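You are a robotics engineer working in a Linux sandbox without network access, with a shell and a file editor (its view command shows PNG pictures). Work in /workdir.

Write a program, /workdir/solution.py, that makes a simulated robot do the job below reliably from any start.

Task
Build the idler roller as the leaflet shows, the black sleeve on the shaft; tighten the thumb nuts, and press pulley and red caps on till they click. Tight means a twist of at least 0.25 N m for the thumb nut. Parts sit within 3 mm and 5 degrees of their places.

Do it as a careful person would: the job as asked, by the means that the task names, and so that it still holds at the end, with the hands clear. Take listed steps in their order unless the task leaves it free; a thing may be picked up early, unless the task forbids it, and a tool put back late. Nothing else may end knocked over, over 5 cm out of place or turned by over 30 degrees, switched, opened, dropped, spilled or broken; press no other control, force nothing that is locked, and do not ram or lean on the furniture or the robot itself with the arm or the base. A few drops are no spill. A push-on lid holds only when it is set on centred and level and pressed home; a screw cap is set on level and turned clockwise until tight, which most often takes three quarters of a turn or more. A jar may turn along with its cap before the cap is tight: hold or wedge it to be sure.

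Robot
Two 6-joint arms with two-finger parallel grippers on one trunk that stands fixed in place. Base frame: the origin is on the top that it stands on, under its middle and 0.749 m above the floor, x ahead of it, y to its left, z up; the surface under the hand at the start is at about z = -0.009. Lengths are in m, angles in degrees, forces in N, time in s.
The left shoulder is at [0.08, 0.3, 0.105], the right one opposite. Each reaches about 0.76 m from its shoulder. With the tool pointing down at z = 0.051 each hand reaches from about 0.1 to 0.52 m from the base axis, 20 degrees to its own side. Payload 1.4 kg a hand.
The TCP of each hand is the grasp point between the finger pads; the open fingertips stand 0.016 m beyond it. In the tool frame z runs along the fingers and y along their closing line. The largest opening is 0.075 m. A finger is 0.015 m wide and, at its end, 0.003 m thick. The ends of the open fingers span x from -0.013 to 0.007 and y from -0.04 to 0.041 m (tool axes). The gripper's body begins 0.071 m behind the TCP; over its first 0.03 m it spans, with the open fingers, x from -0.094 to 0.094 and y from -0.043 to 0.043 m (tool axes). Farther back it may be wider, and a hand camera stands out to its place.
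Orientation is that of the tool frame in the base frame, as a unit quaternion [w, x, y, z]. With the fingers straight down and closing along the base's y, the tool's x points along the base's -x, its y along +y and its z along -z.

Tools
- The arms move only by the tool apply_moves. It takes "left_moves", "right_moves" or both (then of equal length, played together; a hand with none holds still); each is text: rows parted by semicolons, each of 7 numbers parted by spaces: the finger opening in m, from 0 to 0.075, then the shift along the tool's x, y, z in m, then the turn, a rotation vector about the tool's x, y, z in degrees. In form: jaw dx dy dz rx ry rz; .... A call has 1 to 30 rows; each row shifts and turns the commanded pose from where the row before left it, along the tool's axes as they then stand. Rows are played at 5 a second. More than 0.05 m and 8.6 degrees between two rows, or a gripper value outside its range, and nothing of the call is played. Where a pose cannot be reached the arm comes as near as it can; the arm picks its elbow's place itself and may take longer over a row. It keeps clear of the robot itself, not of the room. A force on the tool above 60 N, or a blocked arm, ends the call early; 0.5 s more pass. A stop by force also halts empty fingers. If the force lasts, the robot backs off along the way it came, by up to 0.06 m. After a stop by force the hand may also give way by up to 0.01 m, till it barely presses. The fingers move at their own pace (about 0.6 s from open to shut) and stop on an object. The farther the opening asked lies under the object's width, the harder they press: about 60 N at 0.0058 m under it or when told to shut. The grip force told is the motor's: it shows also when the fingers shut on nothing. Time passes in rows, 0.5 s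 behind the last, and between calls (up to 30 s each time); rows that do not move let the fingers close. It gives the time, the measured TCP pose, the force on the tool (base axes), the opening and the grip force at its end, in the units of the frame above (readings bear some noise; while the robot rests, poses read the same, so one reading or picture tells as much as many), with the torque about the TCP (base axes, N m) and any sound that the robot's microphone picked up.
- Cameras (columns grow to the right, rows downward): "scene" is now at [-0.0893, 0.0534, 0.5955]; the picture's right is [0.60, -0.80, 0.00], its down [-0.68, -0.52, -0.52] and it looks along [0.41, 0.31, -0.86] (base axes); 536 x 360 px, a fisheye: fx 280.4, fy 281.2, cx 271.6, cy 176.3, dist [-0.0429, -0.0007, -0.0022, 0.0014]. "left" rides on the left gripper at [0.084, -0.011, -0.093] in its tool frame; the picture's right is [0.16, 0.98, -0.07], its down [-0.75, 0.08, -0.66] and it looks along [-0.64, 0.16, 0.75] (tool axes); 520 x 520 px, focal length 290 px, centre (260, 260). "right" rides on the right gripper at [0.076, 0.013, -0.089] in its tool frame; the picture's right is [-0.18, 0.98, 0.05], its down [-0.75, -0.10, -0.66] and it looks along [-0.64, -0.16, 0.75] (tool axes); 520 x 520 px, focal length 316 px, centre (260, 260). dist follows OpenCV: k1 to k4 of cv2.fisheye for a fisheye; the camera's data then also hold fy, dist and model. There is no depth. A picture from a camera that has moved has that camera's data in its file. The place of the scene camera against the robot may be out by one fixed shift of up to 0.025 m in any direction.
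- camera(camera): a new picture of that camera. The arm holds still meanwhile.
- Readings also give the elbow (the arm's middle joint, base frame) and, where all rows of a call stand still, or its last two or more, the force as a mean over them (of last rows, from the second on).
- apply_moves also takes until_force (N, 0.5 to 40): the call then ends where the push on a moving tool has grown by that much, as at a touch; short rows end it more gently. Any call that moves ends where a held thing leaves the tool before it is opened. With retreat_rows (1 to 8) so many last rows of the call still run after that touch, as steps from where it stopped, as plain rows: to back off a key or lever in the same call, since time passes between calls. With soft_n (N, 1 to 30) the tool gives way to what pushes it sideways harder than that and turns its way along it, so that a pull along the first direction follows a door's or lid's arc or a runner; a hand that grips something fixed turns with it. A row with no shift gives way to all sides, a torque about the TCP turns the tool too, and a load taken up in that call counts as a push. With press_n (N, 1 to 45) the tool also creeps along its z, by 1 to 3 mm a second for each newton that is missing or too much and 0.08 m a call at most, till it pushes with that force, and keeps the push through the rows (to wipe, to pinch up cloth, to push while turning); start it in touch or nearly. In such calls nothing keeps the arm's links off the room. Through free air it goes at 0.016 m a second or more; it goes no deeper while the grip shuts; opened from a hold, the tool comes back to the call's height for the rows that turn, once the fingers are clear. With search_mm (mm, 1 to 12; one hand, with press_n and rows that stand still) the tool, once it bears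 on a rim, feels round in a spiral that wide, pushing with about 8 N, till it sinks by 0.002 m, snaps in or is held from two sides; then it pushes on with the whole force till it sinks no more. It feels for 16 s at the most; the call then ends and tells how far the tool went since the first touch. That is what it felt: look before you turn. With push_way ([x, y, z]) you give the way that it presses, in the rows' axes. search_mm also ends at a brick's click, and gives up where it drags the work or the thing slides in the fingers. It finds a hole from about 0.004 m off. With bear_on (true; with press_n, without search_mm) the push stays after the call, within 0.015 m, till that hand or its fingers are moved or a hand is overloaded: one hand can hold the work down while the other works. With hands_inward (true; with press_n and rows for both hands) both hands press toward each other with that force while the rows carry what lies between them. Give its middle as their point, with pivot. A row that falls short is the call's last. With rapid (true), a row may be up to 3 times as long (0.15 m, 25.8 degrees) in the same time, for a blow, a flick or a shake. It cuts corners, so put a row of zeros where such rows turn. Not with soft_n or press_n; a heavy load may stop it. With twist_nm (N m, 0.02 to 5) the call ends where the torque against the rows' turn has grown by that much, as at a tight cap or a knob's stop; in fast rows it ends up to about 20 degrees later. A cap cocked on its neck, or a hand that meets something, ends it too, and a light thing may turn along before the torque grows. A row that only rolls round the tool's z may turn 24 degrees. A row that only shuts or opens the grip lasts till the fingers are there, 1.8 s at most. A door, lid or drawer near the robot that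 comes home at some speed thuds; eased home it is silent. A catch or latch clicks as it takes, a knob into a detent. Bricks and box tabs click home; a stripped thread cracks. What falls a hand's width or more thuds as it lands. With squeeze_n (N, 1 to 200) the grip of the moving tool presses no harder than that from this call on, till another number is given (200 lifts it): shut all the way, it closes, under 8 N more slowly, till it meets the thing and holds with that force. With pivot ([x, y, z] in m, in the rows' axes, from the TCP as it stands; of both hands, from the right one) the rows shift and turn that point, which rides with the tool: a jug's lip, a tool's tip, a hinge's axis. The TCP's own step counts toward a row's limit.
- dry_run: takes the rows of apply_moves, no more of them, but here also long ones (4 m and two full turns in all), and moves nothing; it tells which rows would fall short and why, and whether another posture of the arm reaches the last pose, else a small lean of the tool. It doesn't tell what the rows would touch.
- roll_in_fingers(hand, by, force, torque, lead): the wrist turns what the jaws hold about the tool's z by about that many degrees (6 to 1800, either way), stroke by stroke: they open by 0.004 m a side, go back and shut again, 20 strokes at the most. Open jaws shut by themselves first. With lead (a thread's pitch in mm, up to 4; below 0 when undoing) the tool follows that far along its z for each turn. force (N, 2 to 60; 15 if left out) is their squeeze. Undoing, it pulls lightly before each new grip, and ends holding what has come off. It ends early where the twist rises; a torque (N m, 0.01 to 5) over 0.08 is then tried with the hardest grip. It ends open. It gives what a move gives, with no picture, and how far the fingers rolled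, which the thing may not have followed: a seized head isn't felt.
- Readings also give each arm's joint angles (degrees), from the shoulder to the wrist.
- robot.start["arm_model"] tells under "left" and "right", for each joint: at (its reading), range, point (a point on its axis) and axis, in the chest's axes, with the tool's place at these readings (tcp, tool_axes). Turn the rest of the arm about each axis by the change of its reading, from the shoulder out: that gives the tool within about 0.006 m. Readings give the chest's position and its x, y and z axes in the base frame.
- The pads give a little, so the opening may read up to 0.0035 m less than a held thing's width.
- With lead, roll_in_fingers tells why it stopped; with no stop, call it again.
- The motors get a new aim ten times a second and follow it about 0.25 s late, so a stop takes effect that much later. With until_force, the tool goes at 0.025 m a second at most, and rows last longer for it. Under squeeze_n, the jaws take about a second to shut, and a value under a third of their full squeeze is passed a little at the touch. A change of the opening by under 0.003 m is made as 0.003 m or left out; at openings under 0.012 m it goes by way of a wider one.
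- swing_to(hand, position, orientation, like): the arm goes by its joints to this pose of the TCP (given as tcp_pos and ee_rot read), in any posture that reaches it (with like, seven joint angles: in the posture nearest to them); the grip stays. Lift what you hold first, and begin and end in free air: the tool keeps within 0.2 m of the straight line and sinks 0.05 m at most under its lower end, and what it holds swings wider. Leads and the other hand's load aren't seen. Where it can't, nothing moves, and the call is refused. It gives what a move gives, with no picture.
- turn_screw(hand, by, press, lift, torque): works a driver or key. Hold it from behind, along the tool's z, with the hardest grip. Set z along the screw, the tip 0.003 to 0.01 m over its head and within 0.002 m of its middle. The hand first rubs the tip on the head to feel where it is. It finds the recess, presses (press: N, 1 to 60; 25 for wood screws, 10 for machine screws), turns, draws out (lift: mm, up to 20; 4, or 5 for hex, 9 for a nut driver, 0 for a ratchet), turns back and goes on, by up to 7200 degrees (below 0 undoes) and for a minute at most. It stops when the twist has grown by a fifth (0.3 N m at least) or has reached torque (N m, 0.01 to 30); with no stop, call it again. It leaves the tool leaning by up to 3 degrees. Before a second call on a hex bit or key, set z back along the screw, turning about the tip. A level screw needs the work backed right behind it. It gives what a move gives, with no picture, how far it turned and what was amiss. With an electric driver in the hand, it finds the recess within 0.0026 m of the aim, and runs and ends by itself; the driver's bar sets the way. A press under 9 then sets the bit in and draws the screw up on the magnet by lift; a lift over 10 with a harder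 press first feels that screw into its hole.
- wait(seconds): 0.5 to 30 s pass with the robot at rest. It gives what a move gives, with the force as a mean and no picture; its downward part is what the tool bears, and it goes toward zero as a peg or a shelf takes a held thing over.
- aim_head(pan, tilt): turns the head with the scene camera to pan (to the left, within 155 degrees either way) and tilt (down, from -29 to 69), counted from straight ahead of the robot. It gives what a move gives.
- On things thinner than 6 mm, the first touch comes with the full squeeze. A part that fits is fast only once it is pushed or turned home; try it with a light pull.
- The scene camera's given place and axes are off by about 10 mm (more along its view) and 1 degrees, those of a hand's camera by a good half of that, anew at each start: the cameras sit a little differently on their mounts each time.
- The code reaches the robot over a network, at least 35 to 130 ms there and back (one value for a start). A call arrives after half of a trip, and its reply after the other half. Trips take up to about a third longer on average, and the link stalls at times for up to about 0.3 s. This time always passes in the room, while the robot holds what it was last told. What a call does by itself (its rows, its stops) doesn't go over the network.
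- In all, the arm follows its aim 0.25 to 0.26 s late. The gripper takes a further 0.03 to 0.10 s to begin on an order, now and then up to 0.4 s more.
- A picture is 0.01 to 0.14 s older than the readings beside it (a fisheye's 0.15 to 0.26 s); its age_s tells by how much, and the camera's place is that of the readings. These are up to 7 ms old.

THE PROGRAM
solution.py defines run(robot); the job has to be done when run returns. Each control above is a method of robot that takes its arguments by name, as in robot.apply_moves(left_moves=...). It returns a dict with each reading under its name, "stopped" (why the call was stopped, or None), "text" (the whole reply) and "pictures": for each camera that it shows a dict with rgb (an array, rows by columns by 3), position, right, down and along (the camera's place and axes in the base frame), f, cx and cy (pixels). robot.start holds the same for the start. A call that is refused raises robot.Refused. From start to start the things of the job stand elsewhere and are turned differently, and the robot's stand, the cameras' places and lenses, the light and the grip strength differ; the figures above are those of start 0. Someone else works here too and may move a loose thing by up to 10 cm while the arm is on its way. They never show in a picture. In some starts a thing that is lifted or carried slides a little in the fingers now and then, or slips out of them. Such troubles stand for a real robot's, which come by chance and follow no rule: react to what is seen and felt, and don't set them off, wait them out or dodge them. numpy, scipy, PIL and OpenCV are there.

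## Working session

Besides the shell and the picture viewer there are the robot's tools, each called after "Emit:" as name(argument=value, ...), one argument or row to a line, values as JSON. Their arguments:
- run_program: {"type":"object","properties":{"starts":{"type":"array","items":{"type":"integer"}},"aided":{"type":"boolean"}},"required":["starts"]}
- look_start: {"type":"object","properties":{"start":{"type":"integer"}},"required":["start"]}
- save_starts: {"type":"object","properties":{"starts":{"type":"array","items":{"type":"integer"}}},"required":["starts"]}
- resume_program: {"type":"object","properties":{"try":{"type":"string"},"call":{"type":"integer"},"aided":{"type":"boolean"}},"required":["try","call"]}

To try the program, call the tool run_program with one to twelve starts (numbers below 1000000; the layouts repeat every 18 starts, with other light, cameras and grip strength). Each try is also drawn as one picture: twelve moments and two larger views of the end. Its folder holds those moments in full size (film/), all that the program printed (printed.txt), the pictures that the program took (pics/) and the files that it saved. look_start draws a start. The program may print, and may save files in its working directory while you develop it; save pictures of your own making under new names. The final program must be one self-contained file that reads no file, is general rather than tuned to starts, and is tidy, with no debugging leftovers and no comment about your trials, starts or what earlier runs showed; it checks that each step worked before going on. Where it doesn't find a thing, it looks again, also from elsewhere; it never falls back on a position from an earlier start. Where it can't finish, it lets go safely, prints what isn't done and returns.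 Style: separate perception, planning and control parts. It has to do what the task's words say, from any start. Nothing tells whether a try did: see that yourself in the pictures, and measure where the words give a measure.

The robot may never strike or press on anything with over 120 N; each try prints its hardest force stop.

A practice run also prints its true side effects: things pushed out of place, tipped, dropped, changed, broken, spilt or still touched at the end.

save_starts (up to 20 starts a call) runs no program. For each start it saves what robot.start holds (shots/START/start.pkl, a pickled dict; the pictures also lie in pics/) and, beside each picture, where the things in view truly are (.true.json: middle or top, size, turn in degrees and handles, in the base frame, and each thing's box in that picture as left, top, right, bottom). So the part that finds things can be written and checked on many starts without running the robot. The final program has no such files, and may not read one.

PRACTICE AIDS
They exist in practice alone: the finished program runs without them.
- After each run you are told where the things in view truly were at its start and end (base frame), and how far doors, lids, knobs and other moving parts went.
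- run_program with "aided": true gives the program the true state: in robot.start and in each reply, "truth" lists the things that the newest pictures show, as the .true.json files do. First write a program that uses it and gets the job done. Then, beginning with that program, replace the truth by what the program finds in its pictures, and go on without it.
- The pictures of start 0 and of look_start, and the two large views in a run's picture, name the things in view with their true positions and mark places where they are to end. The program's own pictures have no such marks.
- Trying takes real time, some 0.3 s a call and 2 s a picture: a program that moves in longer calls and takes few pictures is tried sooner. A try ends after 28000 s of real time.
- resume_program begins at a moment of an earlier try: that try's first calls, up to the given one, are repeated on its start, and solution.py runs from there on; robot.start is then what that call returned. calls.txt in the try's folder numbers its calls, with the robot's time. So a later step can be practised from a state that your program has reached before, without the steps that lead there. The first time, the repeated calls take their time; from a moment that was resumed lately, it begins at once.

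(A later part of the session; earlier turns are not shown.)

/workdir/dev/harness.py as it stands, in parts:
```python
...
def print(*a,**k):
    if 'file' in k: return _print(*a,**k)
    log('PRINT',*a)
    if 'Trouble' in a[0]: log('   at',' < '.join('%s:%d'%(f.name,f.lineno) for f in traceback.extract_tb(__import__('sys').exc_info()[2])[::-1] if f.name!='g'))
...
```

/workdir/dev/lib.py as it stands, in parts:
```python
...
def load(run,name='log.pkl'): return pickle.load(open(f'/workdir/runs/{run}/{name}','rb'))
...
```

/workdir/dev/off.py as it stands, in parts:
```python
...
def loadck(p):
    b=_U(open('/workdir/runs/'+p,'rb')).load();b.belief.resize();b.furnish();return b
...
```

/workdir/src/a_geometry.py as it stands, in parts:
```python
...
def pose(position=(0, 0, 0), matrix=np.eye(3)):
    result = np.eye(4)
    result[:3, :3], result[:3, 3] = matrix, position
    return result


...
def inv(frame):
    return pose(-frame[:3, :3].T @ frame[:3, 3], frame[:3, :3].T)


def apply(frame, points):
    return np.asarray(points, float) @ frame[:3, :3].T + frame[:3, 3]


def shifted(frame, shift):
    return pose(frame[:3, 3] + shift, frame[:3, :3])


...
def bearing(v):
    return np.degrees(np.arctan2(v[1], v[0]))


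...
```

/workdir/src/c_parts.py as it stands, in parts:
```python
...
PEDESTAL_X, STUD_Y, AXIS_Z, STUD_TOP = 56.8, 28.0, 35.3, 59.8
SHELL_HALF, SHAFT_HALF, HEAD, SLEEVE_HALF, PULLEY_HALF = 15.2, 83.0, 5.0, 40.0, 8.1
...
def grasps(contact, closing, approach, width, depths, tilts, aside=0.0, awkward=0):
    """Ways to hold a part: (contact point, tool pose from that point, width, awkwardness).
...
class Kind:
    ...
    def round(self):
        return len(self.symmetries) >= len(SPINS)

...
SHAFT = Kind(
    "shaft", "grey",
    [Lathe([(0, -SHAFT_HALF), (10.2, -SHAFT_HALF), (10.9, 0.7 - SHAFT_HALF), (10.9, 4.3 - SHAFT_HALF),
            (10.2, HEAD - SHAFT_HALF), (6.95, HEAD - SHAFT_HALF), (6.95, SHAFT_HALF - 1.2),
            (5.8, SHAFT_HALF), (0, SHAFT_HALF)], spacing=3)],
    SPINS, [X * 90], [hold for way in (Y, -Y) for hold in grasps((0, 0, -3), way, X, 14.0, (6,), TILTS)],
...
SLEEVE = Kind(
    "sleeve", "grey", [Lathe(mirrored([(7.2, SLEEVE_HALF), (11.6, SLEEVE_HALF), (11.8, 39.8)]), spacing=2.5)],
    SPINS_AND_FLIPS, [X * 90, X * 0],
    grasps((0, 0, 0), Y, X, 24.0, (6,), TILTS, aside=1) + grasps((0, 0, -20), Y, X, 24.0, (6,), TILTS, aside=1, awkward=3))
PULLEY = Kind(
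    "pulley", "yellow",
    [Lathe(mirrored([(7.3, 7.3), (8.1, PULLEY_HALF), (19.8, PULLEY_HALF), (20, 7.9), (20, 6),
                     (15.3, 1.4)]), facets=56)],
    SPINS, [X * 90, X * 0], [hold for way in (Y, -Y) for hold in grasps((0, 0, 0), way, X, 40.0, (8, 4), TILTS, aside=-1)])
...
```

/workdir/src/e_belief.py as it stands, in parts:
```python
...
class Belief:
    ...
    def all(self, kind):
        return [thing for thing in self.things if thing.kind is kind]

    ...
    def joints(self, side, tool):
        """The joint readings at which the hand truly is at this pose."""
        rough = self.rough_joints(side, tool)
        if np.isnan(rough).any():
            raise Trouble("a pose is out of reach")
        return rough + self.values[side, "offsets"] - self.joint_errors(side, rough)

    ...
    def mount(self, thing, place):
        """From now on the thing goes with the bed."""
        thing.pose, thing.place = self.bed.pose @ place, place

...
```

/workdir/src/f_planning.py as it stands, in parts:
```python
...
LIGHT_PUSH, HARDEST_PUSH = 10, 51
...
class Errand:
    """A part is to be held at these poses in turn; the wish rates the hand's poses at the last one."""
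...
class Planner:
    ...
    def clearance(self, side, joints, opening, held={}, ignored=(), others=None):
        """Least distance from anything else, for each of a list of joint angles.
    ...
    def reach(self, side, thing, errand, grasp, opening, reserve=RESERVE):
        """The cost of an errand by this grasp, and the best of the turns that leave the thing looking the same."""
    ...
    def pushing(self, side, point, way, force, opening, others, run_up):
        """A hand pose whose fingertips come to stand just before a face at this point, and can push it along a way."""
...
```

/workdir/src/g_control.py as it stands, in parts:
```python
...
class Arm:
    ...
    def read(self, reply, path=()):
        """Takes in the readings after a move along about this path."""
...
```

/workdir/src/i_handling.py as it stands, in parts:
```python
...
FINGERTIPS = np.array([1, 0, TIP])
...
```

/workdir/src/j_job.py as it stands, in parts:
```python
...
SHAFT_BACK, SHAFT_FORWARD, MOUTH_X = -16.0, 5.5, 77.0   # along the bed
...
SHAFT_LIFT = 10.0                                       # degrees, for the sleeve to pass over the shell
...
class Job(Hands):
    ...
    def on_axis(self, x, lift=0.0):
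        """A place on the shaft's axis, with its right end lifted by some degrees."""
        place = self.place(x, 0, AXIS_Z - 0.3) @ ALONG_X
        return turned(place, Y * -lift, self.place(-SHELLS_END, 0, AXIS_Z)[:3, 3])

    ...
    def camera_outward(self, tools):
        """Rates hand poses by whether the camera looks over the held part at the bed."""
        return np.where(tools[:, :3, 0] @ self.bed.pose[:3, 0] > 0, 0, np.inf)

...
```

```bash
cd /workdir && cat src/i_* dev/off.py dev/harness.py; cat build.py
```

```text
# ======================================================================================
# The job: taking things, putting them down and pushing them
# ======================================================================================

FINGERTIPS = np.array([1, 0, TIP])


def spiral(way, count=18):
    """Offsets that circle a way ever wider."""
    across = unit(np.cross(way, X if abs(way[2]) > 0.5 else Z))
    return [rot(way * 62 * k) @ across * (0.8 + 0.11 * k) for k in range(count)]


class Hands(Bench):
    """Takes things and brings them to a place on the bed, watching with the hand camera all the way."""

    def __init__(self, robot):
        super().__init__(robot)
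        self.origins = {}   # held thing -> the pose from which it was taken

    def look(self, arm, *things):
        """Takes a picture; returns which of the things, held or not, are missed in it."""
        picture = self.eyes.picture(arm)
        return [thing for thing in things
                if not (self.eyes.follow_held if thing in arm.held else self.eyes.follow)(picture, arm, thing)]

    def see(self, arm, *things):
        """Takes a picture that has to show these things; looks a little farther for those that it misses."""
        missed = self.look(arm, *things)
        for thing in missed:
            self.belief.shake(thing, 6, 4 if thing is self.bed else 12)
        for thing in missed and self.look(arm, *missed):
            if thing is not self.bed and thing not in arm.held:
                self.forget(thing)
            raise Trouble(f"the {thing.kind.name} is not where it was")

    def measure(self, arm, thing, shift, tilt, picture=None):
        """Whether a built-in thing is seen; if so its place, doubtful by this much in its own axes, is corrected."""
        place, picture = thing.place, picture or self.eyes.picture(arm)
        self.belief.shake(self.bed, 1, 0.5)
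        if not self.eyes.follow(picture, arm, self.bed):
            return False
        self.belief.tie(thing, place, spread(shift, tilt, thing.pose))
        slides = int(np.broadcast_to(shift, 3)[2] * 1.5)
        seen = self.eyes.follow(picture, arm, thing, *(thing.pose @ pose(Z * 1.5 * k) for k in range(-slides, slides + 1)))
        self.belief.mount(thing, inv(self.bed.pose) @ thing.pose if seen else place)
        return bool(seen)

    def confirm(self, arm, thing, place, most_shift=2.2, most_tilt=5.0):
        """Checks that a thing which was let go sits at its place; if not, it counts as loose again."""
        seen = None
        for yaw in (None, 30, -30):
            picture = None
            if yaw:
                picture, arm = self.picture_of(thing.middle, 190, yaw)
            self.belief.mount(thing, place)
            if arm and self.measure(arm, thing, 2, 6, picture):
                seen, (shift, tilt) = thing.place, gap(thing.place, place)
                if shift < most_shift and tilt < most_tilt:
                    return self.belief.mount(thing, place)
        self.belief.tie(thing, place if seen is None else seen, spread(1.5, 5))
        if seen is None:
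            self.forget(thing)
        raise Trouble(f"the {thing.kind.name} does not sit at its place")

    def grip(self, arm, thing, grasp, width):
        """Shuts the fingers; returns the thing's pose in the tool frame."""
        arm.set_jaws(0, squeeze_n=200)
        if not -4.5 < arm.width - width < 2:
            raise Trouble(f"the fingers missed the {thing.kind.name}")
        return pose((inv(arm.tool) @ thing.pose @ grasp)[:3, 3] * [1, 0, 1]) @ inv(grasp)

    def take(self, arm, thing, grasp, width):
        """Picks the thing up with the tool at this pose in the thing's frame."""
        def above(height):
            return shifted(thing.pose @ grasp, Z * height)

        heights = apply(thing.pose, thing.kind.shape.points)[:, 2] - apply(above(0), FINGERTIPS)[2]
        clear, last_bit = heights.max() + 5, 2.0 * (heights.min() > -1)
        self.travel(arm, above(LOOK_HEIGHT), min(WIDE_OPEN, width + 30))
        self.belief.shake(thing, 2, 3)
        planned = thing.pose
        self.review(self.eyes.picture(arm), arm, thing)
        if max(gap(thing.pose, planned)) > 15:
            raise Trouble(f"the {thing.kind.name} lies otherwise than it seemed")
        self.see(arm, thing)
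        arm.opening = width + GAP_TO_TAKE
        arm.glide(above(clear))
        self.see(arm, thing)
        arm.settle(above(clear), (3, 2, 4, 3, 3, 3))
        arm.glide(above(last_bit))
        self.see(arm, thing)
        for height in (last_bit, last_bit + 1.5):
            if arm.settle(above(height), (1.3, 1.5, 1.3, 2, 2, 2), tries=4):
                break
        if gap(arm.tool, above(height))[0] > 4:
            raise Trouble(f"the fingers do not get round the {thing.kind.name}")
        if height:
            arm.sink(arm.tool[2, 3] - above(-last_bit)[2, 3])
        arm.held[thing] = Fit(self.grip(arm, thing, grasp, width), spread((1, 0.4, 0.8), (1.5, 2, 1.5)))
        self.origins[thing] = thing.pose
        self.lift(arm, 25)
        self.see(arm, thing)

    def lift(self, arm, height):
        """Raises the hand straight up, or by the shoulder where that is out of reach."""
        goal = shifted(arm.tool, Z * height)
        if joint_margin(self.belief.rough_joints(arm.side, goal)) > 0:
            arm.glide(goal)
        else:
            arm.sink(-height)

    def bring(self, arm, thing, errand):
        """Carries a held thing to an errand's first station; returns the turn of it that suits the hand best."""
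        grasp = inv(arm.held[thing].pose)
        _, spin = self.planner.reach(arm.side, thing, errand, grasp, arm.width + GAP_TO_LEAVE, reserve=0.5)
        if spin is None:
            raise Trouble(f"the {thing.kind.name} sits badly in the fingers")
        self.travel(arm, errand.stations[0] @ spin @ grasp)
        return spin

    def fetch(self, kind, places, sides=tuple(SIDES), wish=Errand.wish):
        """Gets a part into a hand that can hold it at all these places on the bed, and to the first of them.

        Returns the arm, the thing and the places, turned as the hand has the thing.
        """
        for legs in range(MOST_STOPOVERS + 3):
            self.survey([kind])
            things = self.belief.loose([kind])
            if not things:
                raise Trouble(f"no {kind.name} is to be seen")
            errand = Errand([self.bed.pose @ place for place in places], sides, wish)
            in_the_way = [thing for thing in things if gap(thing.pose, errand.stations[-1])[0] < 30]
            leg = self.planner.first_leg(in_the_way or things, errand, STOPOVER_COST * 3**legs)
            if not leg:
                self.forget(*things)
                raise Trouble(f"no hand can bring a {kind.name} to its place")
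            arm = self.arms[leg.side]
            self.take(arm, leg.thing, leg.grasp, leg.width)
            if not leg.stopover:
                return arm, leg.thing, places @ self.bring(arm, leg.thing, errand)
            self.set_down(arm, leg.thing, leg.stopover.stations[-1] @ self.bring(arm, leg.thing, leg.stopover))
        raise Trouble(f"the {kind.name} does not come to lie as needed")

    def set_down(self, arm, thing, frame):
        """Lays a held thing down from a little above this pose."""
        self.look(arm, thing)
        arm.glide(shifted(frame, Z * 4) @ inv(arm.held[thing].pose))
        arm.settle(shifted(frame, Z * 3), (2, 2, 2, 3, 3, 3), arm.held[thing].pose, tries=3)
        arm.sink((arm.tool @ arm.held[thing].pose)[2, 3] - frame[2, 3] + 3)
        self.release(arm, GAP_TO_TAKE)
        self.lay(thing)
        self.lift(arm, LOOK_HEIGHT)
        self.see(arm, thing)

    def release(self, arm, gap_wanted=GAP_TO_LEAVE):
        self.link.relax(arm)
        for thing, grip in arm.held.items():
            self.belief.put(thing, arm.tool @ grip.pose)
            self.belief.constrain({**self.belief.hand_slopes(arm.side, arm.joints, thing.pose), thing: np.eye(6)},
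                                  np.zeros(6), spread(2, 4))
        arm.held = {}
        arm.set_jaws(arm.width + gap_wanted + 1)

    def place_of(self, arm, carried):
        """Where on the bed a pose that the hand carries is."""
        return inv(self.bed.pose) @ arm.tool @ carried

    def align(self, arm, thing, place, tolerances, at=np.eye(4)):
        """Brings the held thing to a place on the bed, as closely as the camera confirms.

        The tolerances hold at a pose in the held thing's frame.
        """
        for leeway in (1.2, 1.2, 1.2, 1.4, 1.6, 2, 3):
            self.see(arm, self.bed, thing)
            goal, carried = self.bed.pose @ place @ at, arm.held[thing].pose @ at
            if norm(arm.misfit(goal, tolerances, carried)[0]) < leeway:
                return
            arm.settle(goal, tolerances, carried, tries=6)
        raise Trouble(f"the {thing.kind.name} cannot be lined up")

    def hover(self, arm, thing, place, height, tolerances):
        """Lines the held thing up at the pose from which it sinks by this height to a place."""
        self.belief.shake(self.bed, 1, 0.5)
        self.see(arm, self.bed, thing)
        above = inv(self.bed.pose) @ arm.raised(self.bed.pose @ place, height)
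        arm.glide(self.bed.pose @ shifted(above, Z * 2) @ inv(arm.held[thing].pose))
        self.align(arm, thing, above, tolerances)

    def lower(self, arm, carried, place, enough, offsets):
        """Whether a carried pose gets down to within enough of a place; where it lands short, it feels for the way in."""
        def height():
            return self.place_of(arm, carried)[2, 3] - place[2, 3]

        arm.sink(height() + 2.5)
        push = Push(arm, carried, -Z)
        return self.link.wriggle([push], 3, offsets, lambda: height() < enough)

    def touch(self, arm, thing, point, way, force, opening, doubt, short=2, others=(), final=None):
        """Puts the fingertips a little short of a point of a built-in thing; returns their pose in the tool frame.

        The hand stands so that it can push the thing to a final place, with the other arm as it is or at others.
        """
        place, others = thing.place, [self.arms[OPPOSITE[arm.side]].joints, *others]
        self.belief.mount(thing, place if final is None else final)
        face, run_up = pose(apply(thing.pose, point), self.bed.pose[:3, :3]), gap(place, thing.place)[0]
        tool = self.planner.pushing(arm.side, face[:3, 3], way, force, opening, others, run_up)
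        tips, face = None if tool is None else inv(tool) @ shifted(face, -way * GAP_TO_PUSH), inv(thing.pose) @ face
        self.belief.mount(thing, place)
        if tips is None:
            raise Trouble(f"the {arm.side} hand cannot get at the {thing.kind.name}")
        self.travel(arm, shifted(thing.pose @ face, Z * 5 - way * 24) @ inv(tips), opening, alone=False)
        for distance in (short + 10, short + 2):
            self.measure(arm, thing, doubt, 0.05)
            arm.glide(shifted(thing.pose @ face, -way * distance) @ inv(tips))
        if not self.measure(arm, thing, np.minimum(doubt, 2), 0.05):
            raise Trouble(f"the {thing.kind.name} is not seen at its place")
        arm.settle(shifted(thing.pose @ face, -way * short), (1.3, 1.2, 1.2, 2, 2, 2), tips, tries=6)
        if gap(arm.tool @ tips, shifted(thing.pose @ face, -way * short))[0] > 5:
            raise Trouble(f"something is in the {arm.side} hand's way")
        return tips

    def free_hands(self):
        """Gets both hands clear of the work; what one still holds goes back to where it was taken."""
        for arm in self.arms.values():
            for thing, grip in arm.held.items():
                thing.pose = arm.tool @ grip.pose
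            arm.set_jaws(arm.opening)
            if arm.held and arm.width < 3:
                self.forget(arm.held.popitem()[0])
            if not arm.held and arm.width > arm.opening + 3:
                self.release(arm)
            if arm.tool[2, 3] < self.belief.table + 100:
                self.lift(arm, self.belief.table + 110 - arm.tool[2, 3])
        for arm in self.arms.values():
            for thing, grip in list(arm.held.items()):
                try:
                    self.travel(arm, shifted(self.origins[thing], Z * 25) @ inv(grip.pose))
                finally:
                    self.set_down(arm, thing, self.origins[thing])


# offline: load a checkpoint;  b=loadck(path)
exec(open('/workdir/dev/lib.py').read());use('abcdefghij',globals())
import os;os.chdir('/tmp')
exec(open('/workdir/dev/harness.py').read());DV.robot=None;print=_print
def loadck(p):
    b=_U(open('/workdir/runs/'+p,'rb')).load();b.belief.resize();b.furnish();return b
def at_call(b,run,call):
    """puts things and arms as they were in the picture nearest to the call"""
    R=[r for r in load(run,'pics.pkl') if 'side' in r];r=min(R,key=lambda r:abs(r['call']-call))
    K={k.name:k for k in (BED,*PARTS)};b.belief.things=[b.bed]+[Thing(K[n],p) for n,p in r['things'] if n!='bed']
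    for s,a in b.arms.items():
        a.slack=np.zeros(6);a.motors=a.aim=r['joints'] if s==r['side'] else b.planner.parking(s)
    return r
# ---- development harness ----
import pickle,time,traceback,base64,zlib,os
np.set_printoptions(precision=2,suppress=True,linewidth=200)
NAMES={'bearing shell':SHELL,'idler shaft':SHAFT,'roller sleeve':SLEEVE,'belt pulley':PULLEY,'bearing cap':CAP,'thumb nut':NUT,'nipple cap':RED_CAP,'bearing bed':BED}
class DV: calls=0;clock=0;truth=[];pics=[];f=None;n=0;bench=None;t0=time.process_time();last=None
def log(*a):
    if DV.f is None: DV.f=open('log.txt','w')
    print('%4d %6.1f'%(DV.calls,DV.clock),*[round(float(x),2) if isinstance(x,(float,np.floating)) else x for x in a],file=DV.f,flush=True)
class Proxy:
    def __init__(s,r): s.r=r;s.start=r.start;s.Refused=r.Refused
    def __getattr__(s,n):
        def f(**k):
            DV.calls+=1
            try: r=getattr(s.r,n)(**k)
            except s.Refused as e: log('REFUSED',n,str(e)[:300]);raise
            DV.clock=r.get('clock',DV.clock)
            if n=='camera': DV.truth=r.get('truth') or [];DV.n+=1
            else: DV.last=r
            x=[l for l in r['text'].split('\n') if l.strip() and 'joints allow' not in l and not l.startswith(('left_','right_','clock','chest','head pan'))] if n!='camera' or 'heard' in r['text'] else []
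            if x or r.get('stopped'): log('  >>',n,{a:b for a,b in k.items() if 'moves' not in a and a not in('position','orientation')},' | '.join(x)[:600])
            return r
        return f
def truth_of(thing):
    c=[t for t in DV.truth if NAMES.get(t['name']) is thing.kind]
    if c:
        t=min(c,key=lambda t:norm(np.array(t['centre'])*1000-thing.middle))
        if norm(np.array(t['centre'])*1000-thing.middle)<60: return t
def wrap(cls,name,after=None,before=None):
    f=getattr(cls,name)
    def g(*a,**k):
        if before: before(*a,**k)
        r=f(*a,**k)
        if after: after(r,*a,**k)
        return r
    setattr(cls,name,g)
def rec(picture):
    if not hasattr(picture,'rec'):
        picture.rec=dict(n=DV.n,call=DV.calls,focal=picture.focal,centre=picture.centre+.5,white=picture.white,fits=[],truth=DV.truth,jpg=cv2.imencode('.jpg',picture.rgb,[1,96,cv2.IMWRITE_JPEG_SAMPLING_FACTOR,cv2.IMWRITE_JPEG_SAMPLING_FACTOR_444])[1].tobytes() if picture.size[0]!=520 else None);DV.pics.append(picture.rec)
    return picture.rec
def _pic(p,s,arm): rec(p).update(side=arm.side,camera=p.camera,tool=arm.tool,width=arm.width,joints=arm.joints,scale=s.belief.scale,table=s.belief.table,things=[(t.kind.name,t.pose) for t in s.belief.things])
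wrap(Eyes,'picture',_pic)
_refine=refine
def refine(*a,**k):
    DV.fit=_refine(*a,**k);return DV.fit
def _match(r,s,picture,thing,doubt,starts=()):
    f=r or DV.fit;d=difference(f.pose,thing.pose)
    rec(picture)['fits'].append(dict(kind=thing.kind.name,prior=inv(picture.camera)@thing.pose,pose=inv(picture.camera)@f.pose,camera=picture.camera,doubt=doubt,ok=bool(r),support=f.support))
    log('    p%d'%DV.n,thing.kind.name,'ok' if r else 'NOT SEEN','s%.2f v%.2f'%(f.support,f.shown),d.round(1),'m%.0f'%(d@np.linalg.solve(doubt,d)))
wrap(Eyes,'match',_match)
def _settle(r,s,goal,tol,carried=np.eye(4),**k): log('   settle',r,DV.calls-DV.c0,(s.misfit(goal,tol,carried)[0]*tol).round(1))
wrap(Arm,'settle',_settle,lambda *a,**k:setattr(DV,'c0',DV.calls))
wrap(Bench,'calibrate_camera',lambda r,s,arm:log('mount',arm.side,r,s.eyes.mounts[arm.side][:3,3],s.eyes.whites[arm.side]))
def state(b):
    B=b.belief;log('scale',B.scale*100,'table',B.table)
    for s in SIDES: log(s,B.values[s,'offsets'],difference(B.values[s,'base'],pose(arm_base(s))),difference(B.values[s,'hand'],np.eye(4)))
    for t in B.things: log('  ',t.kind.name,t.middle.round(1),t.pose[:3,2],t.pose[2,1],t.place is not None)
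class _P(pickle.Pickler):
    def persistent_id(s,o):
        if isinstance(o,Proxy): return 'robot'
        if isinstance(o,Kind): return 'k'+o.name
        if isinstance(o,type) and globals().get(o.__name__) is o and o.__name__!='Rotation': return 'c'+o.__name__
        if isinstance(o,Outline): return 'none'
class _U(pickle.Unpickler):
    def persistent_load(s,i): return DV.robot if i=='robot' else None if i=='none' else globals()[i[1:]] if i[0]=='c' else [k for k in NAMES.values() if k.name==i[1:]][0]
def checkpoint(b,name):
    f=b.planner.furniture;b.planner.furniture=[];_P(open('ck%04d.pkl'%DV.calls,'wb')).dump(b);b.planner.furniture=f;log('== CHECKPOINT',name,'cpu',time.process_time()-DV.t0)
def restore(robot):
    import io
    b=_U(io.BytesIO(zlib.decompress(base64.b64decode(CK)))).load();b.belief.resize();b.furnish();DV.calls=CK_CALL;return b
def bedrel(t):
    u=[x for x in DV.truth if x['name']=='bearing bed']
    if u: DV.bedt=u[0]
    u=getattr(DV,'bedt',None)
    if u: return (rot(Z*-(u['yaw']%180-180))@(np.array(t['centre'])-[*u['centre'][:2],u['foot_top_z'][0]])*1000).round(1)
def tr(b,thing):
    t=truth_of(thing)
    if t: log('  TRUTH',thing.kind.name,bedrel(t),t['yaw'],t['tilt'],'belief',apply(inv(b.bed.pose),thing.middle).round(1))
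def onbed():
    return ' '.join('%s%s/%s'%(t['name'].split()[-1][:3],bedrel(t),t['tilt']) for t in DV.truth if t['name'] in NAMES and t['name']!='bearing bed' and bedrel(t) is not None and abs(bedrel(t)[0])<110 and abs(bedrel(t)[1])<50)
class Stop(Exception): pass
_print=print
def print(*a,**k):
    if 'file' in k: return _print(*a,**k)
    log('PRINT',*a)
    if 'Trouble' in a[0]: log('   at',' < '.join('%s:%d'%(f.name,f.lineno) for f in traceback.extract_tb(__import__('sys').exc_info()[2])[::-1] if f.name!='g'))
_persist=Job.persist
def persist(b,name,step):
    names=[n for n,_ in b.steps()];i=names.index(name) if name in names else 99
    if i<getattr(b,'dev_done',0): return True
    if i>=globals().get('STOP',999): raise Stop
    log('== STEP',i,name);r=_persist(b,name,step);log('== RESULT',i,r,onbed(),'bed',getattr(DV,'bedt',{}).get('centre'),getattr(DV,'bedt',{}).get('yaw'))
    if i==0: state(b)
    if r and i<99: b.dev_done=i+1;checkpoint(b,name)
    if not r and globals().get('QUIT'): raise Stop
    return r
Job.persist=persist
_run=run;_Job=Job
def run(robot):
    global Job
    DV.robot=robot=Proxy(robot);b=None
    try:
        b=DV.bench=restore(robot) if 'CK' in globals() else Job(robot)
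        def once(robot):
            global Job
            Job=_Job;return b
        if 'main' in globals(): main(b)
        Job=once;_run(robot)
    except Stop: pass
    except Exception: log('CRASH',traceback.format_exc()[-1500:]);_print(traceback.format_exc()[-80:])
    log('END cpu',time.process_time()-DV.t0);pickle.dump(DV.pics,open('pics.pkl','wb'));pickle.dump(DV.moves,open('moves.pkl','wb'))
def _n0(s,step,**k): DV.nj=s.joints;DV.na=s.aim-s.motors
def verbose(): wrap(Arm,'nudge',lambda r,s,step,**k:log('      nudge',step.round(2),'got',(s.joints-DV.nj).round(2),'lead',DV.na.round(1),(s.aim-s.motors).round(1)),_n0)
def forces(): return [np.round(DV.last[s+'_force']) for s in SIDES]
wrap(Planner,'first_leg',lambda r,s,*a:r and log(' LEG',r.thing.kind.name,r.thing.middle.round(),r.side,[i for i,g in enumerate(r.thing.kind.grasps) if np.allclose(g,r.grasp)],r.stopover and r.stopover.stations[-1][:3,3].round()))
wrap(Hands,'grip',lambda r,s,arm,thing,grasp,width:log('  grip',arm.width,width,difference(r,inv(grasp)).round(1)))
wrap(Hands,'align',lambda r,s,arm,thing,*a:tr(s,thing))
wrap(Hands,'measure',lambda r,s,arm,thing,*a:(log('  measure',r,thing.kind.name,thing.place[:3,3].round(1)),tr(s,thing)))
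wrap(Hands,'lower',lambda r,s,arm,carried,place,*a:log('  lower',r,difference(s.place_of(arm,carried),place).round(1)))
wrap(Link,'ramp',lambda r,s,aims,**k:log('    ramp',*[(a.side[0],apply(inv(a.belief.bed.pose)@a.tool,FINGERTIPS).round(1).tolist()) for a in aims],*forces()))
wrap(Eyes,'better_pose',lambda r,s,p,t,f:r is not None and log(' BETTER',t.kind.name,f and f.support,difference(r,t.pose).round()))
def _h0(s,p,arm,t): DV.hp=arm.held[t].pose
wrap(Eyes,'follow_held',lambda r,s,p,arm,t:r and max(gap(arm.held[t].pose,DV.hp))>5 and log(' HELD',t.kind.name,r.support,difference(arm.held[t].pose,DV.hp).round()),_h0)
DV.moves=[]
_call=Link.call
def call(s,name,paths,**k):
    try: _call(s,name,paths,**k)
    finally:
        for a in paths: DV.moves.append(dict(call=DV.calls,name=name,side=a.side,aim=a.aim,motors=a.motors,joints=a.joints,tool=a.tool,bed=a.belief.bed.pose,width=a.width,force=DV.last[a.side+'_force'],moment=a.moment,text=DV.last['text'][:0]+('J' if 'joints allow' in DV.last['text'] else ''),rows=k.get(a.side+'_moves','').count(';')+1))
Link.call=call
def _ra(s):
    DV.ra=s.aim-s.motors
wrap(Arm,'renew_aim',lambda r,s:abs(DV.ra-(s.aim-s.motors)).max()>1 and log(' AIM',s.side,DV.ra.round(1),(s.aim-s.motors).round(1)),_ra)
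wrap(Job,'twist',lambda r,s,arm,path,w:log('  twist',r,len(path),w,arm.moment,arm.width))
import sys,glob,base64,zlib,re
# usage: build.py [dev suffix files | checkpoint.pkl | code ...]
s=''.join(open(f).read() for f in sorted(glob.glob('/workdir/src/?_*.py')))
for f in sys.argv[1:]:
    if f.endswith('.pkl'): s+='\nCK=%r\nCK_CALL=%d\n'%(base64.b64encode(zlib.compress(open(f,'rb').read())),int(re.findall(r'ck(\d+)',f)[0]))
    else: s+='\n\n'+(open(f).read() if f.endswith('.py') else f+'\n')
s=s.rstrip('\n')+'\n'
compile(s,'solution.py','exec');open('/workdir/solution.py','w').write(s);print(len(s.split('\n')),'lines',len(s),'bytes')
```

```bash
cd /workdir && cat > /tmp/t12.py <<'E'
exec(open('/workdir/dev/off.py').read())
import glob
def ck(s,i):
    f=sorted(glob.glob('/workdir/runs/049_start%d/ck*'%s));return loadck(f[min(i,len(f)-1)][14:])
for s in map(int,sys.argv[1:]):
  try:
    b=ck(s,3);P=b.planner;sh=b.belief.all(SHAFT)[0];b.belief.mount(sh,b.on_axis(SHAFT_BACK))
    out=[]
    for kind,half in ((SLEEVE,SLEEVE_HALF),(PULLEY,PULLEY_HALF)):
        b.belief.mount(sh,b.on_axis(SHAFT_BACK))
        sl=b.belief.all(kind)[0];b.belief.things.remove(sl)
        start = MOUTH_X + SLEEVE_HALF - 2
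        later = [b.on_axis(start, SHAFT_LIFT), b.on_axis(PEDESTAL_X, SHAFT_LIFT), b.on_axis(0, SHAFT_LIFT), b.on_axis(0)] if kind is SLEEVE else [b.on_axis(MOUTH_X+half)]
        outside = b.on_axis(SHAFT_FORWARD + SHAFT_HALF + half + 5)
        pl = [shifted(b.on_axis(MOUTH_X + half), Z * 45), shifted(outside, Z * 35), outside, b.on_axis(MOUTH_X + half)]+later
        E=Errand([b.bed.pose@p for p in pl],('right',),lambda t:b.camera_outward(t)+10*(kind is SLEEVE)*(t[:,:3,2]@b.bed.pose[:3,0])**2)
        C=[P.reach('right',sl,E,g,w+8) for g,w in zip(kind.grasps,kind.widths)];cs=np.array([c[0] for c in C])+kind.awkward;k=int(np.argmin(cs))
        out.append((kind.name,k,round(cs[k],1),int(np.isfinite(cs).sum())))
        if C[k][1] is None: continue
        others=[b.belief.joints('right',p@C[k][1]@kind.grasps[k]) for p in E.stations[2:]]
        b.belief.mount(sh,b.on_axis(SHAFT_FORWARD))
        T=P.pushing('left',apply(sh.pose,Z*-SHAFT_HALF*b.belief.scale),b.bed.pose[:3,0],LIGHT_PUSH,0,others,21);out.append(None if T is None else (inv(b.bed.pose)@T)[:3,2].round(2))
        b.belief.things.append(sl);b.belief.mount(sl,later[-1])
    T=P.pushing('left',apply(sh.pose,Z*-SHAFT_HALF*b.belief.scale),b.bed.pose[:3,0],HARDEST_PUSH,0,[b.belief.joints('right',shifted(E.stations[-1]@C[k][1]@kind.grasps[k],Z*35))],0);out.append(None if T is None else (inv(b.bed.pose)@T)[:3,2].round(2))
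    if T is not None:
        T=P.pushing('right',apply(sl.pose,(0,2,PULLEY_HALF*b.belief.scale)),-b.bed.pose[:3,0],HARDEST_PUSH,20,[b.belief.joints('left',T)],0);out.append(None if T is None else (inv(b.bed.pose)@T)[:3,2].round(2))
    print(s,b.bed.pose[:2,3].round(),round(bearing(b.bed.pose[:3,0])),*out)
  except Exception as e: print(s,repr(e))
E
nproc; for g in "1 2 3" "4 6 9" "12 14 16" "17 0 10"; do python /tmp/t12.py $g & done; wait
```

```text
2
17 [348. 167.] -107 ('sleeve', 2, np.float64(3.7), 5) [ 0.78  0.45 -0.42] ('pulley', 28, np.float64(0.5), 8) [ 0.78  0.45 -0.42] [ 0.84  0.48 -0.26] [-0.63 -0.53 -0.57]
0 IndexError('list index out of range')
10 [307. 174.] -91 ('sleeve', 3, np.float64(2.3), 8) [ 0.75 -0.13 -0.64] ('pulley', 28, np.float64(0.5), 9) [ 0.64  0.   -0.77] [ 0.89  0.16 -0.42] [-0.63 -0.53 -0.57]
4 [326.  88.] -93 ('sleeve', 4, np.float64(0.8), 10) None ('pulley', 28, np.float64(0.5), 10) [ 0.91  0.   -0.42] [ 0.85  0.15 -0.5 ] [-0.72 -0.26 -0.64]
6 [366.  25.] -115 ('sleeve', 4, np.float64(0.6), 10) [ 0.89  0.16 -0.42] ('pulley', 28, np.float64(0.5), 10) [ 0.89  0.16 -0.42] [ 0.89  0.16 -0.42] [-0.66 -0.56 -0.5 ]
9 [375. 140.] -119 ('sleeve', 2, np.float64(3.6), 4) [ 0.66  0.56 -0.5 ] ('pulley', 28, np.float64(0.5), 8) [ 0.75  0.43 -0.5 ] [ 0.75  0.43 -0.5 ] [-0.53 -0.63 -0.57]
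1 [309. 326.] -73 ('sleeve', 12, np.float64(16.0), 1) [ 0.47 -0.17 -0.87] ('pulley', 26, np.float64(1.6), 8) [ 0.64  0.   -0.77] [ 0.81  0.47 -0.34] [-0.77  0.   -0.64]
2 [ 368. -163.] -103 ('sleeve', 5, np.float64(0.1), 14) None ('pulley', 28, np.float64(0.6), 11) [ 0.89 -0.16 -0.42] [ 0.93 -0.16 -0.34] [-0.64  0.   -0.77]
3 [278.  95.] -83 ('sleeve', 4, np.float64(0.5), 13) None ('pulley', 28, np.float64(0.5), 11) [ 0.6  -0.22 -0.77] [ 0.77  0.28 -0.57] [-0.7  -0.12 -0.71]
12 [ 244. -216.] -106 ('sleeve', 5, np.float64(1.2), 12) None ('pulley', 28, np.float64(2.3), 12) [ 0.81 -0.3  -0.5 ] [ 0.85 -0.15 -0.5 ] [-0.56 -0.1  -0.82]
14 [ 316. -181.] -89 ('sleeve', 5, np.float64(0.2), 10) None ('pulley', 28, np.float64(0.7), 10) [ 0.81 -0.3  -0.5 ] [ 0.78 -0.45 -0.42] [-0.56 -0.1  -0.82]
16 [375. 105.] -148 ('sleeve', 3, np.float64(1.9), 8) [ 0.43  0.75 -0.5 ] ('pulley', 28, np.float64(0.5), 9) [ 0.41  0.71 -0.57] [ 0.41  0.71 -0.57] [-0.66  0.56 -0.5 ]
```

```bash
cd /workdir && sed -i "s/others=\[b.belief.joints('right',p@C/others=[b.belief.joints('right',shifted(p,b.bed.pose[:3,0]*21)@C/" /tmp/t12.py && for g in "1 2 3" "4 12 14"; do python /tmp/t12.py $g & done; wait; cat dev/ed.py
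```

```text
1 [309. 326.] -73 ('sleeve', 12, np.float64(16.0), 1) [ 0.47 -0.17 -0.87] ('pulley', 26, np.float64(1.6), 8) [ 0.64  0.   -0.77] [ 0.81  0.47 -0.34] [-0.77  0.   -0.64]
2 [ 368. -163.] -103 ('sleeve', 5, np.float64(0.1), 14) [ 0.91  0.   -0.42] ('pulley', 28, np.float64(0.6), 11) [ 0.89 -0.16 -0.42] [ 0.93 -0.16 -0.34] [-0.64  0.   -0.77]
3 [278.  95.] -83 ('sleeve', 4, np.float64(0.5), 13) None ('pulley', 28, np.float64(0.5), 11) [ 0.6  -0.22 -0.77] [ 0.77  0.28 -0.57] [-0.7  -0.12 -0.71]
4 [326.  88.] -93 ('sleeve', 4, np.float64(0.8), 10) [ 0.77  0.28 -0.57] ('pulley', 28, np.float64(0.5), 10) [ 0.91  0.   -0.42] [ 0.85  0.15 -0.5 ] [-0.72 -0.26 -0.64]
12 [ 244. -216.] -106 ('sleeve', 5, np.float64(1.2), 12) None ('pulley', 28, np.float64(2.3), 12) [ 0.81 -0.3  -0.5 ] [ 0.85 -0.15 -0.5 ] [-0.56 -0.1  -0.82]
14 [ 316. -181.] -89 ('sleeve', 5, np.float64(0.2), 10) None ('pulley', 28, np.float64(0.7), 10) [ 0.81 -0.3  -0.5 ] [ 0.78 -0.45 -0.42] [-0.56 -0.1  -0.82]
import glob
def ed(letter,*pairs):
    p=glob.glob(f'/workdir/src/{letter}_*.py')[0] if len(letter)==1 else letter;s=open(p).read()
    for a,b in zip(pairs[::2],pairs[1::2]):
        assert s.count(a)==1,(s.count(a),a)
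        s=s.replace(a,b)
    open(p,'w').write(s)
def redef(letter,text):
    """replace the def (function or method) with the same name and indent"""
    import re
    p=glob.glob(f'/workdir/src/{letter}_*.py')[0];s=open(p).read();text=text.strip('\n')
    ind,name=re.match(r'( *)def (\w+)',text).groups()
    m=list(re.finditer(rf'^{ind}def {name}\(.*\n(?:(?:{ind} .*)?\n)*',s,re.M));assert len(m)==1,(name,len(m));m=m[0]
    tail=len(m.group())-len(m.group().rstrip('\n'))
    open(p,'w').write(s[:m.start()]+text+'\n'*tail+s[m.end():])
```

```bash
cd /workdir && cat > /tmp/t13.py <<'E'
exec(open('/workdir/dev/off.py').read())
import glob
def ck(s,i):
    f=sorted(glob.glob('/workdir/runs/049_start%d/ck*'%s));return loadck(f[min(i,len(f)-1)][14:])
for s in map(int,sys.argv[1:]):
    b=ck(s,3);P=b.planner;sh=b.belief.all(SHAFT)[0];b.belief.mount(sh,b.on_axis(SHAFT_BACK))
    kind,half=SLEEVE,SLEEVE_HALF
    sl=b.belief.all(kind)[0];b.belief.things.remove(sl)
    start = MOUTH_X + SLEEVE_HALF - 2
    later = [b.on_axis(start, SHAFT_LIFT), b.on_axis(PEDESTAL_X, SHAFT_LIFT), b.on_axis(0, SHAFT_LIFT), b.on_axis(0)]
    outside = b.on_axis(SHAFT_FORWARD + SHAFT_HALF + half + 5)
    pl = [shifted(b.on_axis(MOUTH_X + half), Z * 45), shifted(outside, Z * 35), outside, b.on_axis(MOUTH_X + half)]+later
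    E=Errand([b.bed.pose@p for p in pl],('right',),lambda t:b.camera_outward(t)+10*(kind is SLEEVE)*(t[:,:3,2]@b.bed.pose[:3,0])**2)
    C=[P.reach('right',sl,E,g,w+8) for g,w in zip(kind.grasps,kind.widths)];cs=np.array([c[0] for c in C])+kind.awkward;k=int(np.argmin(cs))
    print(s,cs.round(1));print((inv(b.bed.pose)@E.stations[-1]@C[k][1]@kind.grasps[k]).round(2))
    others=[b.belief.joints('right',shifted(p,b.bed.pose[:3,0]*21)@C[k][1]@kind.grasps[k]) for p in E.stations[2:]]
    b.belief.mount(sh,b.on_axis(SHAFT_FORWARD))
    T=P.pushing('left',apply(sh.pose,Z*-SHAFT_HALF*b.belief.scale),b.bed.pose[:3,0],LIGHT_PUSH,0,others[:2],21);print((inv(b.bed.pose)@T).round(2))
    print([P.clearance('left',[b.belief.joints('left',T)],0,others=[o])[0].round(1) for o in others])
E
for g in "3" "12 14"; do python /tmp/t13.py $g & done; wait; for s in 12 14 4; do grep -n "STEP 4" runs/049_start$s/log.txt; done
```

```text
3 [ inf  5.8  3.4  1.6  0.5  0.7  6.3  inf  inf  inf  inf 15.5  8.8  6.4  4.6  3.5  3.4  5.5  inf  inf  inf  inf]
[[ 0.98  0.   -0.17  0.58]
 [ 0.03 -0.98  0.17 -1.57]
 [-0.17 -0.17 -0.97 41.46]
 [ 0.    0.    0.    1.  ]]
[[  0.78  -0.28   0.56 -90.28]
 [ -0.4   -0.91   0.1    1.16]
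 [  0.49  -0.31  -0.82  41.46]
 [  0.     0.     0.     1.  ]]
[np.float64(3.5), np.float64(3.5), np.float64(3.5), np.float64(-2.6), np.float64(-41.0), np.float64(-30.2)]
12 [inf inf 5.4 3.1 1.6 1.2 2.  6.7 inf inf inf inf inf 8.8 6.3 4.9 4.3 4.7 6.8 inf inf inf]
[[ 1.   -0.   -0.   -1.  ]
 [ 0.   -0.98 -0.17  1.56]
 [ 0.    0.17 -0.98 41.45]
 [ 0.    0.    0.    1.  ]]
[[ -0.29  -0.5    0.81 -90.33]
 [ -0.95   0.07  -0.3    1.4 ]
 [  0.09  -0.86  -0.5   40.17]
 [  0.     0.     0.     1.  ]]
[np.float64(3.9), np.float64(3.9), np.float64(3.9), np.float64(3.9), np.float64(-20.3), np.float64(-6.7)]
14 [inf inf 3.7 1.7 0.6 0.2 0.6 inf inf inf inf inf inf inf 4.8 3.6 3.2 3.7 5.8 inf inf inf]
[[ 1.    0.    0.   -1.  ]
 [-0.   -1.    0.   -0.  ]
 [ 0.   -0.   -1.   44.46]
 [ 0.    0.    0.    1.  ]]
[[ -0.29  -0.5    0.81 -96.69]
 [ -0.95   0.07  -0.3    1.4 ]
 [  0.09  -0.86  -0.5   43.04]
 [  0.     0.     0.     1.  ]]
[np.float64(3.9), np.float64(3.9), np.float64(3.9), np.float64(3.9), np.float64(-11.5), np.float64(3.9)]
226: 227  333.4 == STEP 4 the sleeve
205: 220  304.5 == STEP 4 the sleeve
183: 182  250.0 == STEP 4 the sleeve
```

```bash
cd /workdir && cat > /tmp/t14.py <<'E'
exec(open('/workdir/dev/off.py').read())
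import glob
for s in (1,2,4,6,9,14,16):
    f=sorted(glob.glob('/workdir/runs/049_start%d/ck*'%s));b=loadck(f[3][14:]);a,z=int(f[3][-8:-4]),int(f[4][-8:-4])
    b.belief.things=[];b.belief.values;J={};out=[]
    for m in load('049_start%d'%s,'moves.pkl'):
        J[m['side']]=m
        if a<m['call']<z and len(J)==2:
            b.arms['right'].width=24
            out.append((b.planner.clearance('left',[J['left']['joints']],0,others=[J['right']['joints']])[0].round(),*[apply(inv(m['bed'])@J[k]['tool'],FINGERTIPS)[0].round() for k in ('left','right')]))
    print(s,np.array(min(out)))
E
python /tmp/t14.py & (sed -i "s/\*21)/*35)/; s/others,21/others,35/" /tmp/t12.py; python /tmp/t12.py 3 12 14); wait
```

```text
1 [ -3. 279. 705.]
2 [ -2. -90.  -2.]
4 [  -3. -102.   -2.]
6 [ -3. -91.  -2.]
9 [ -10. -102.  116.]
14 [  -7. -101.   -5.]
16 [ -10. -121.  121.]
3 [278.  95.] -83 ('sleeve', 4, np.float64(0.5), 13) None ('pulley', 28, np.float64(0.5), 11) [ 0.6  -0.22 -0.77] [ 0.77  0.28 -0.57] [-0.7  -0.12 -0.71]
12 [ 244. -216.] -106 ('sleeve', 5, np.float64(1.2), 12) None ('pulley', 28, np.float64(2.3), 12) [ 0.85 -0.15 -0.5 ] [ 0.85 -0.15 -0.5 ] [-0.56 -0.1  -0.82]
14 [ 316. -181.] -89 ('sleeve', 5, np.float64(0.2), 10) [ 0.81  0.3  -0.5 ] ('pulley', 28, np.float64(0.7), 10) [ 0.85 -0.31 -0.42] [ 0.78 -0.45 -0.42] [-0.56 -0.1  -0.82]
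```

```bash
cd /workdir && cat > /tmp/t13.py <<'E'
exec(open('/workdir/dev/off.py').read())
import glob
def ck(s,i):
    f=sorted(glob.glob('/workdir/runs/049_start%d/ck*'%s));return loadck(f[min(i,len(f)-1)][14:])
for s in map(int,sys.argv[1:]):
    b=ck(s,3);P=b.planner;sh=b.belief.all(SHAFT)[0];b.belief.mount(sh,b.on_axis(SHAFT_BACK))
    kind,half=SLEEVE,SLEEVE_HALF
    sl=b.belief.all(kind)[0];b.belief.things.remove(sl)
    start = MOUTH_X + SLEEVE_HALF - 2
    later = [b.on_axis(start, SHAFT_LIFT), b.on_axis(PEDESTAL_X, SHAFT_LIFT), b.on_axis(0, SHAFT_LIFT), b.on_axis(0)]
    outside = b.on_axis(SHAFT_FORWARD + SHAFT_HALF + half + 5)
    pl = [shifted(b.on_axis(MOUTH_X + half), Z * 45), shifted(outside, Z * 35), outside, b.on_axis(MOUTH_X + half)]+later
    for lean in (0,0.2,0.4):
        b.belief.mount(sh,b.on_axis(SHAFT_BACK))
        E=Errand([b.bed.pose@p for p in pl],('right',),lambda t:b.camera_outward(t)+60*(t[:,:3,2]@b.bed.pose[:3,0]+lean)**2)
        C=[P.reach('right',sl,E,g,w+8) for g,w in zip(kind.grasps,kind.widths)];cs=np.array([c[0] for c in C])+kind.awkward;k=int(np.argmin(cs))
        others=[b.belief.joints('right',shifted(p,b.bed.pose[:3,0]*28)@C[k][1]@kind.grasps[k]) for p in E.stations[2:]]
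        b.belief.mount(sh,b.on_axis(SHAFT_FORWARD))
        T=P.pushing('left',apply(sh.pose,Z*-SHAFT_HALF*b.belief.scale),b.bed.pose[:3,0],LIGHT_PUSH,0,others,28);ok=T is not None
        if not ok: T=P.pushing('left',apply(sh.pose,Z*-SHAFT_HALF*b.belief.scale),b.bed.pose[:3,0],LIGHT_PUSH,0,others[:2],28)
        print(s,lean,k,cs[k].round(1),(inv(b.bed.pose)@E.stations[-1]@C[k][1]@kind.grasps[k])[:3,2].round(2),ok,(inv(b.bed.pose)@T)[:3,[2,0]].T.round(2).tolist(),np.array([P.clearance('left',[b.belief.joints('left',T)],0,others=[o])[0].round(1) for o in others]))
E
for g in "3 4" "12 14"; do python /tmp/t13.py $g & done; wait
```

```text
3 0 5 0.7 [ 0.    0.34 -0.94] False [[0.56, 0.1, -0.82], [0.78, -0.4, 0.49]] [  3.5   3.5   3.5  -3.6 -39.4 -26.1]
3 0.2 4 0.3 [-0.17  0.17 -0.97] False [[0.56, 0.1, -0.82], [0.78, -0.4, 0.49]] [  3.5   3.5   3.5   3.5 -37.1 -24.5]
3 0.4 3 0.6 [-0.34  0.   -0.94] True [[0.59, -0.49, -0.64], [-0.4, -0.87, 0.29]] [3.9 3.9 3.9 3.9 3.2 3.9]
4 0 4 2.3 [-0.17  0.34 -0.93] True [[0.77, 0.28, -0.57], [0.11, -0.94, -0.31]] [2.9 2.9 2.9 2.9 2.9 2.9]
4 0.2 4 0.5 [-0.17  0.34 -0.93] True [[0.77, 0.28, -0.57], [0.11, -0.94, -0.31]] [2.9 2.9 2.9 2.9 2.9 2.9]
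4 0.4 3 0.6 [-0.34  0.   -0.94] True [[0.77, 0.28, -0.57], [-0.11, -0.83, -0.55]] [3.9 3.9 3.9 3.9 3.9 3.9]
12 0 5 1.2 [-0.   -0.17 -0.98] False [[0.81, -0.14, -0.57], [-0.1, -0.99, 0.1]] [  3.9   3.9   3.9   3.9 -12.2   2.4]
12 0.2 4 1.3 [-0.17 -0.34 -0.93] True [[0.81, -0.14, -0.57], [-0.1, -0.99, 0.1]] [3.9 3.9 3.9 3.9 1.9 3.9]
12 0.4 3 2.1 [-0.34 -0.16 -0.93] True [[0.81, -0.14, -0.57], [-0.1, -0.99, 0.1]] [3.9 3.9 3.9 3.9 3.9 3.9]
14 0 5 0.2 [ 0.  0. -1.] False [[0.75, -0.43, -0.5], [-0.51, -0.86, -0.01]] [  3.9   3.9   3.9   3.9 -12.6   1. ]
14 0.2 4 0.3 [-0.17  0.   -0.98] True [[0.75, -0.43, -0.5], [-0.51, -0.86, -0.01]] [3.9 3.9 3.9 3.9 3.6 3.9]
14 0.4 3 0.8 [-0.34  0.   -0.94] True [[0.75, -0.43, -0.5], [-0.51, -0.86, -0.01]] [3.9 3.9 3.9 3.9 3.9 3.9]
```

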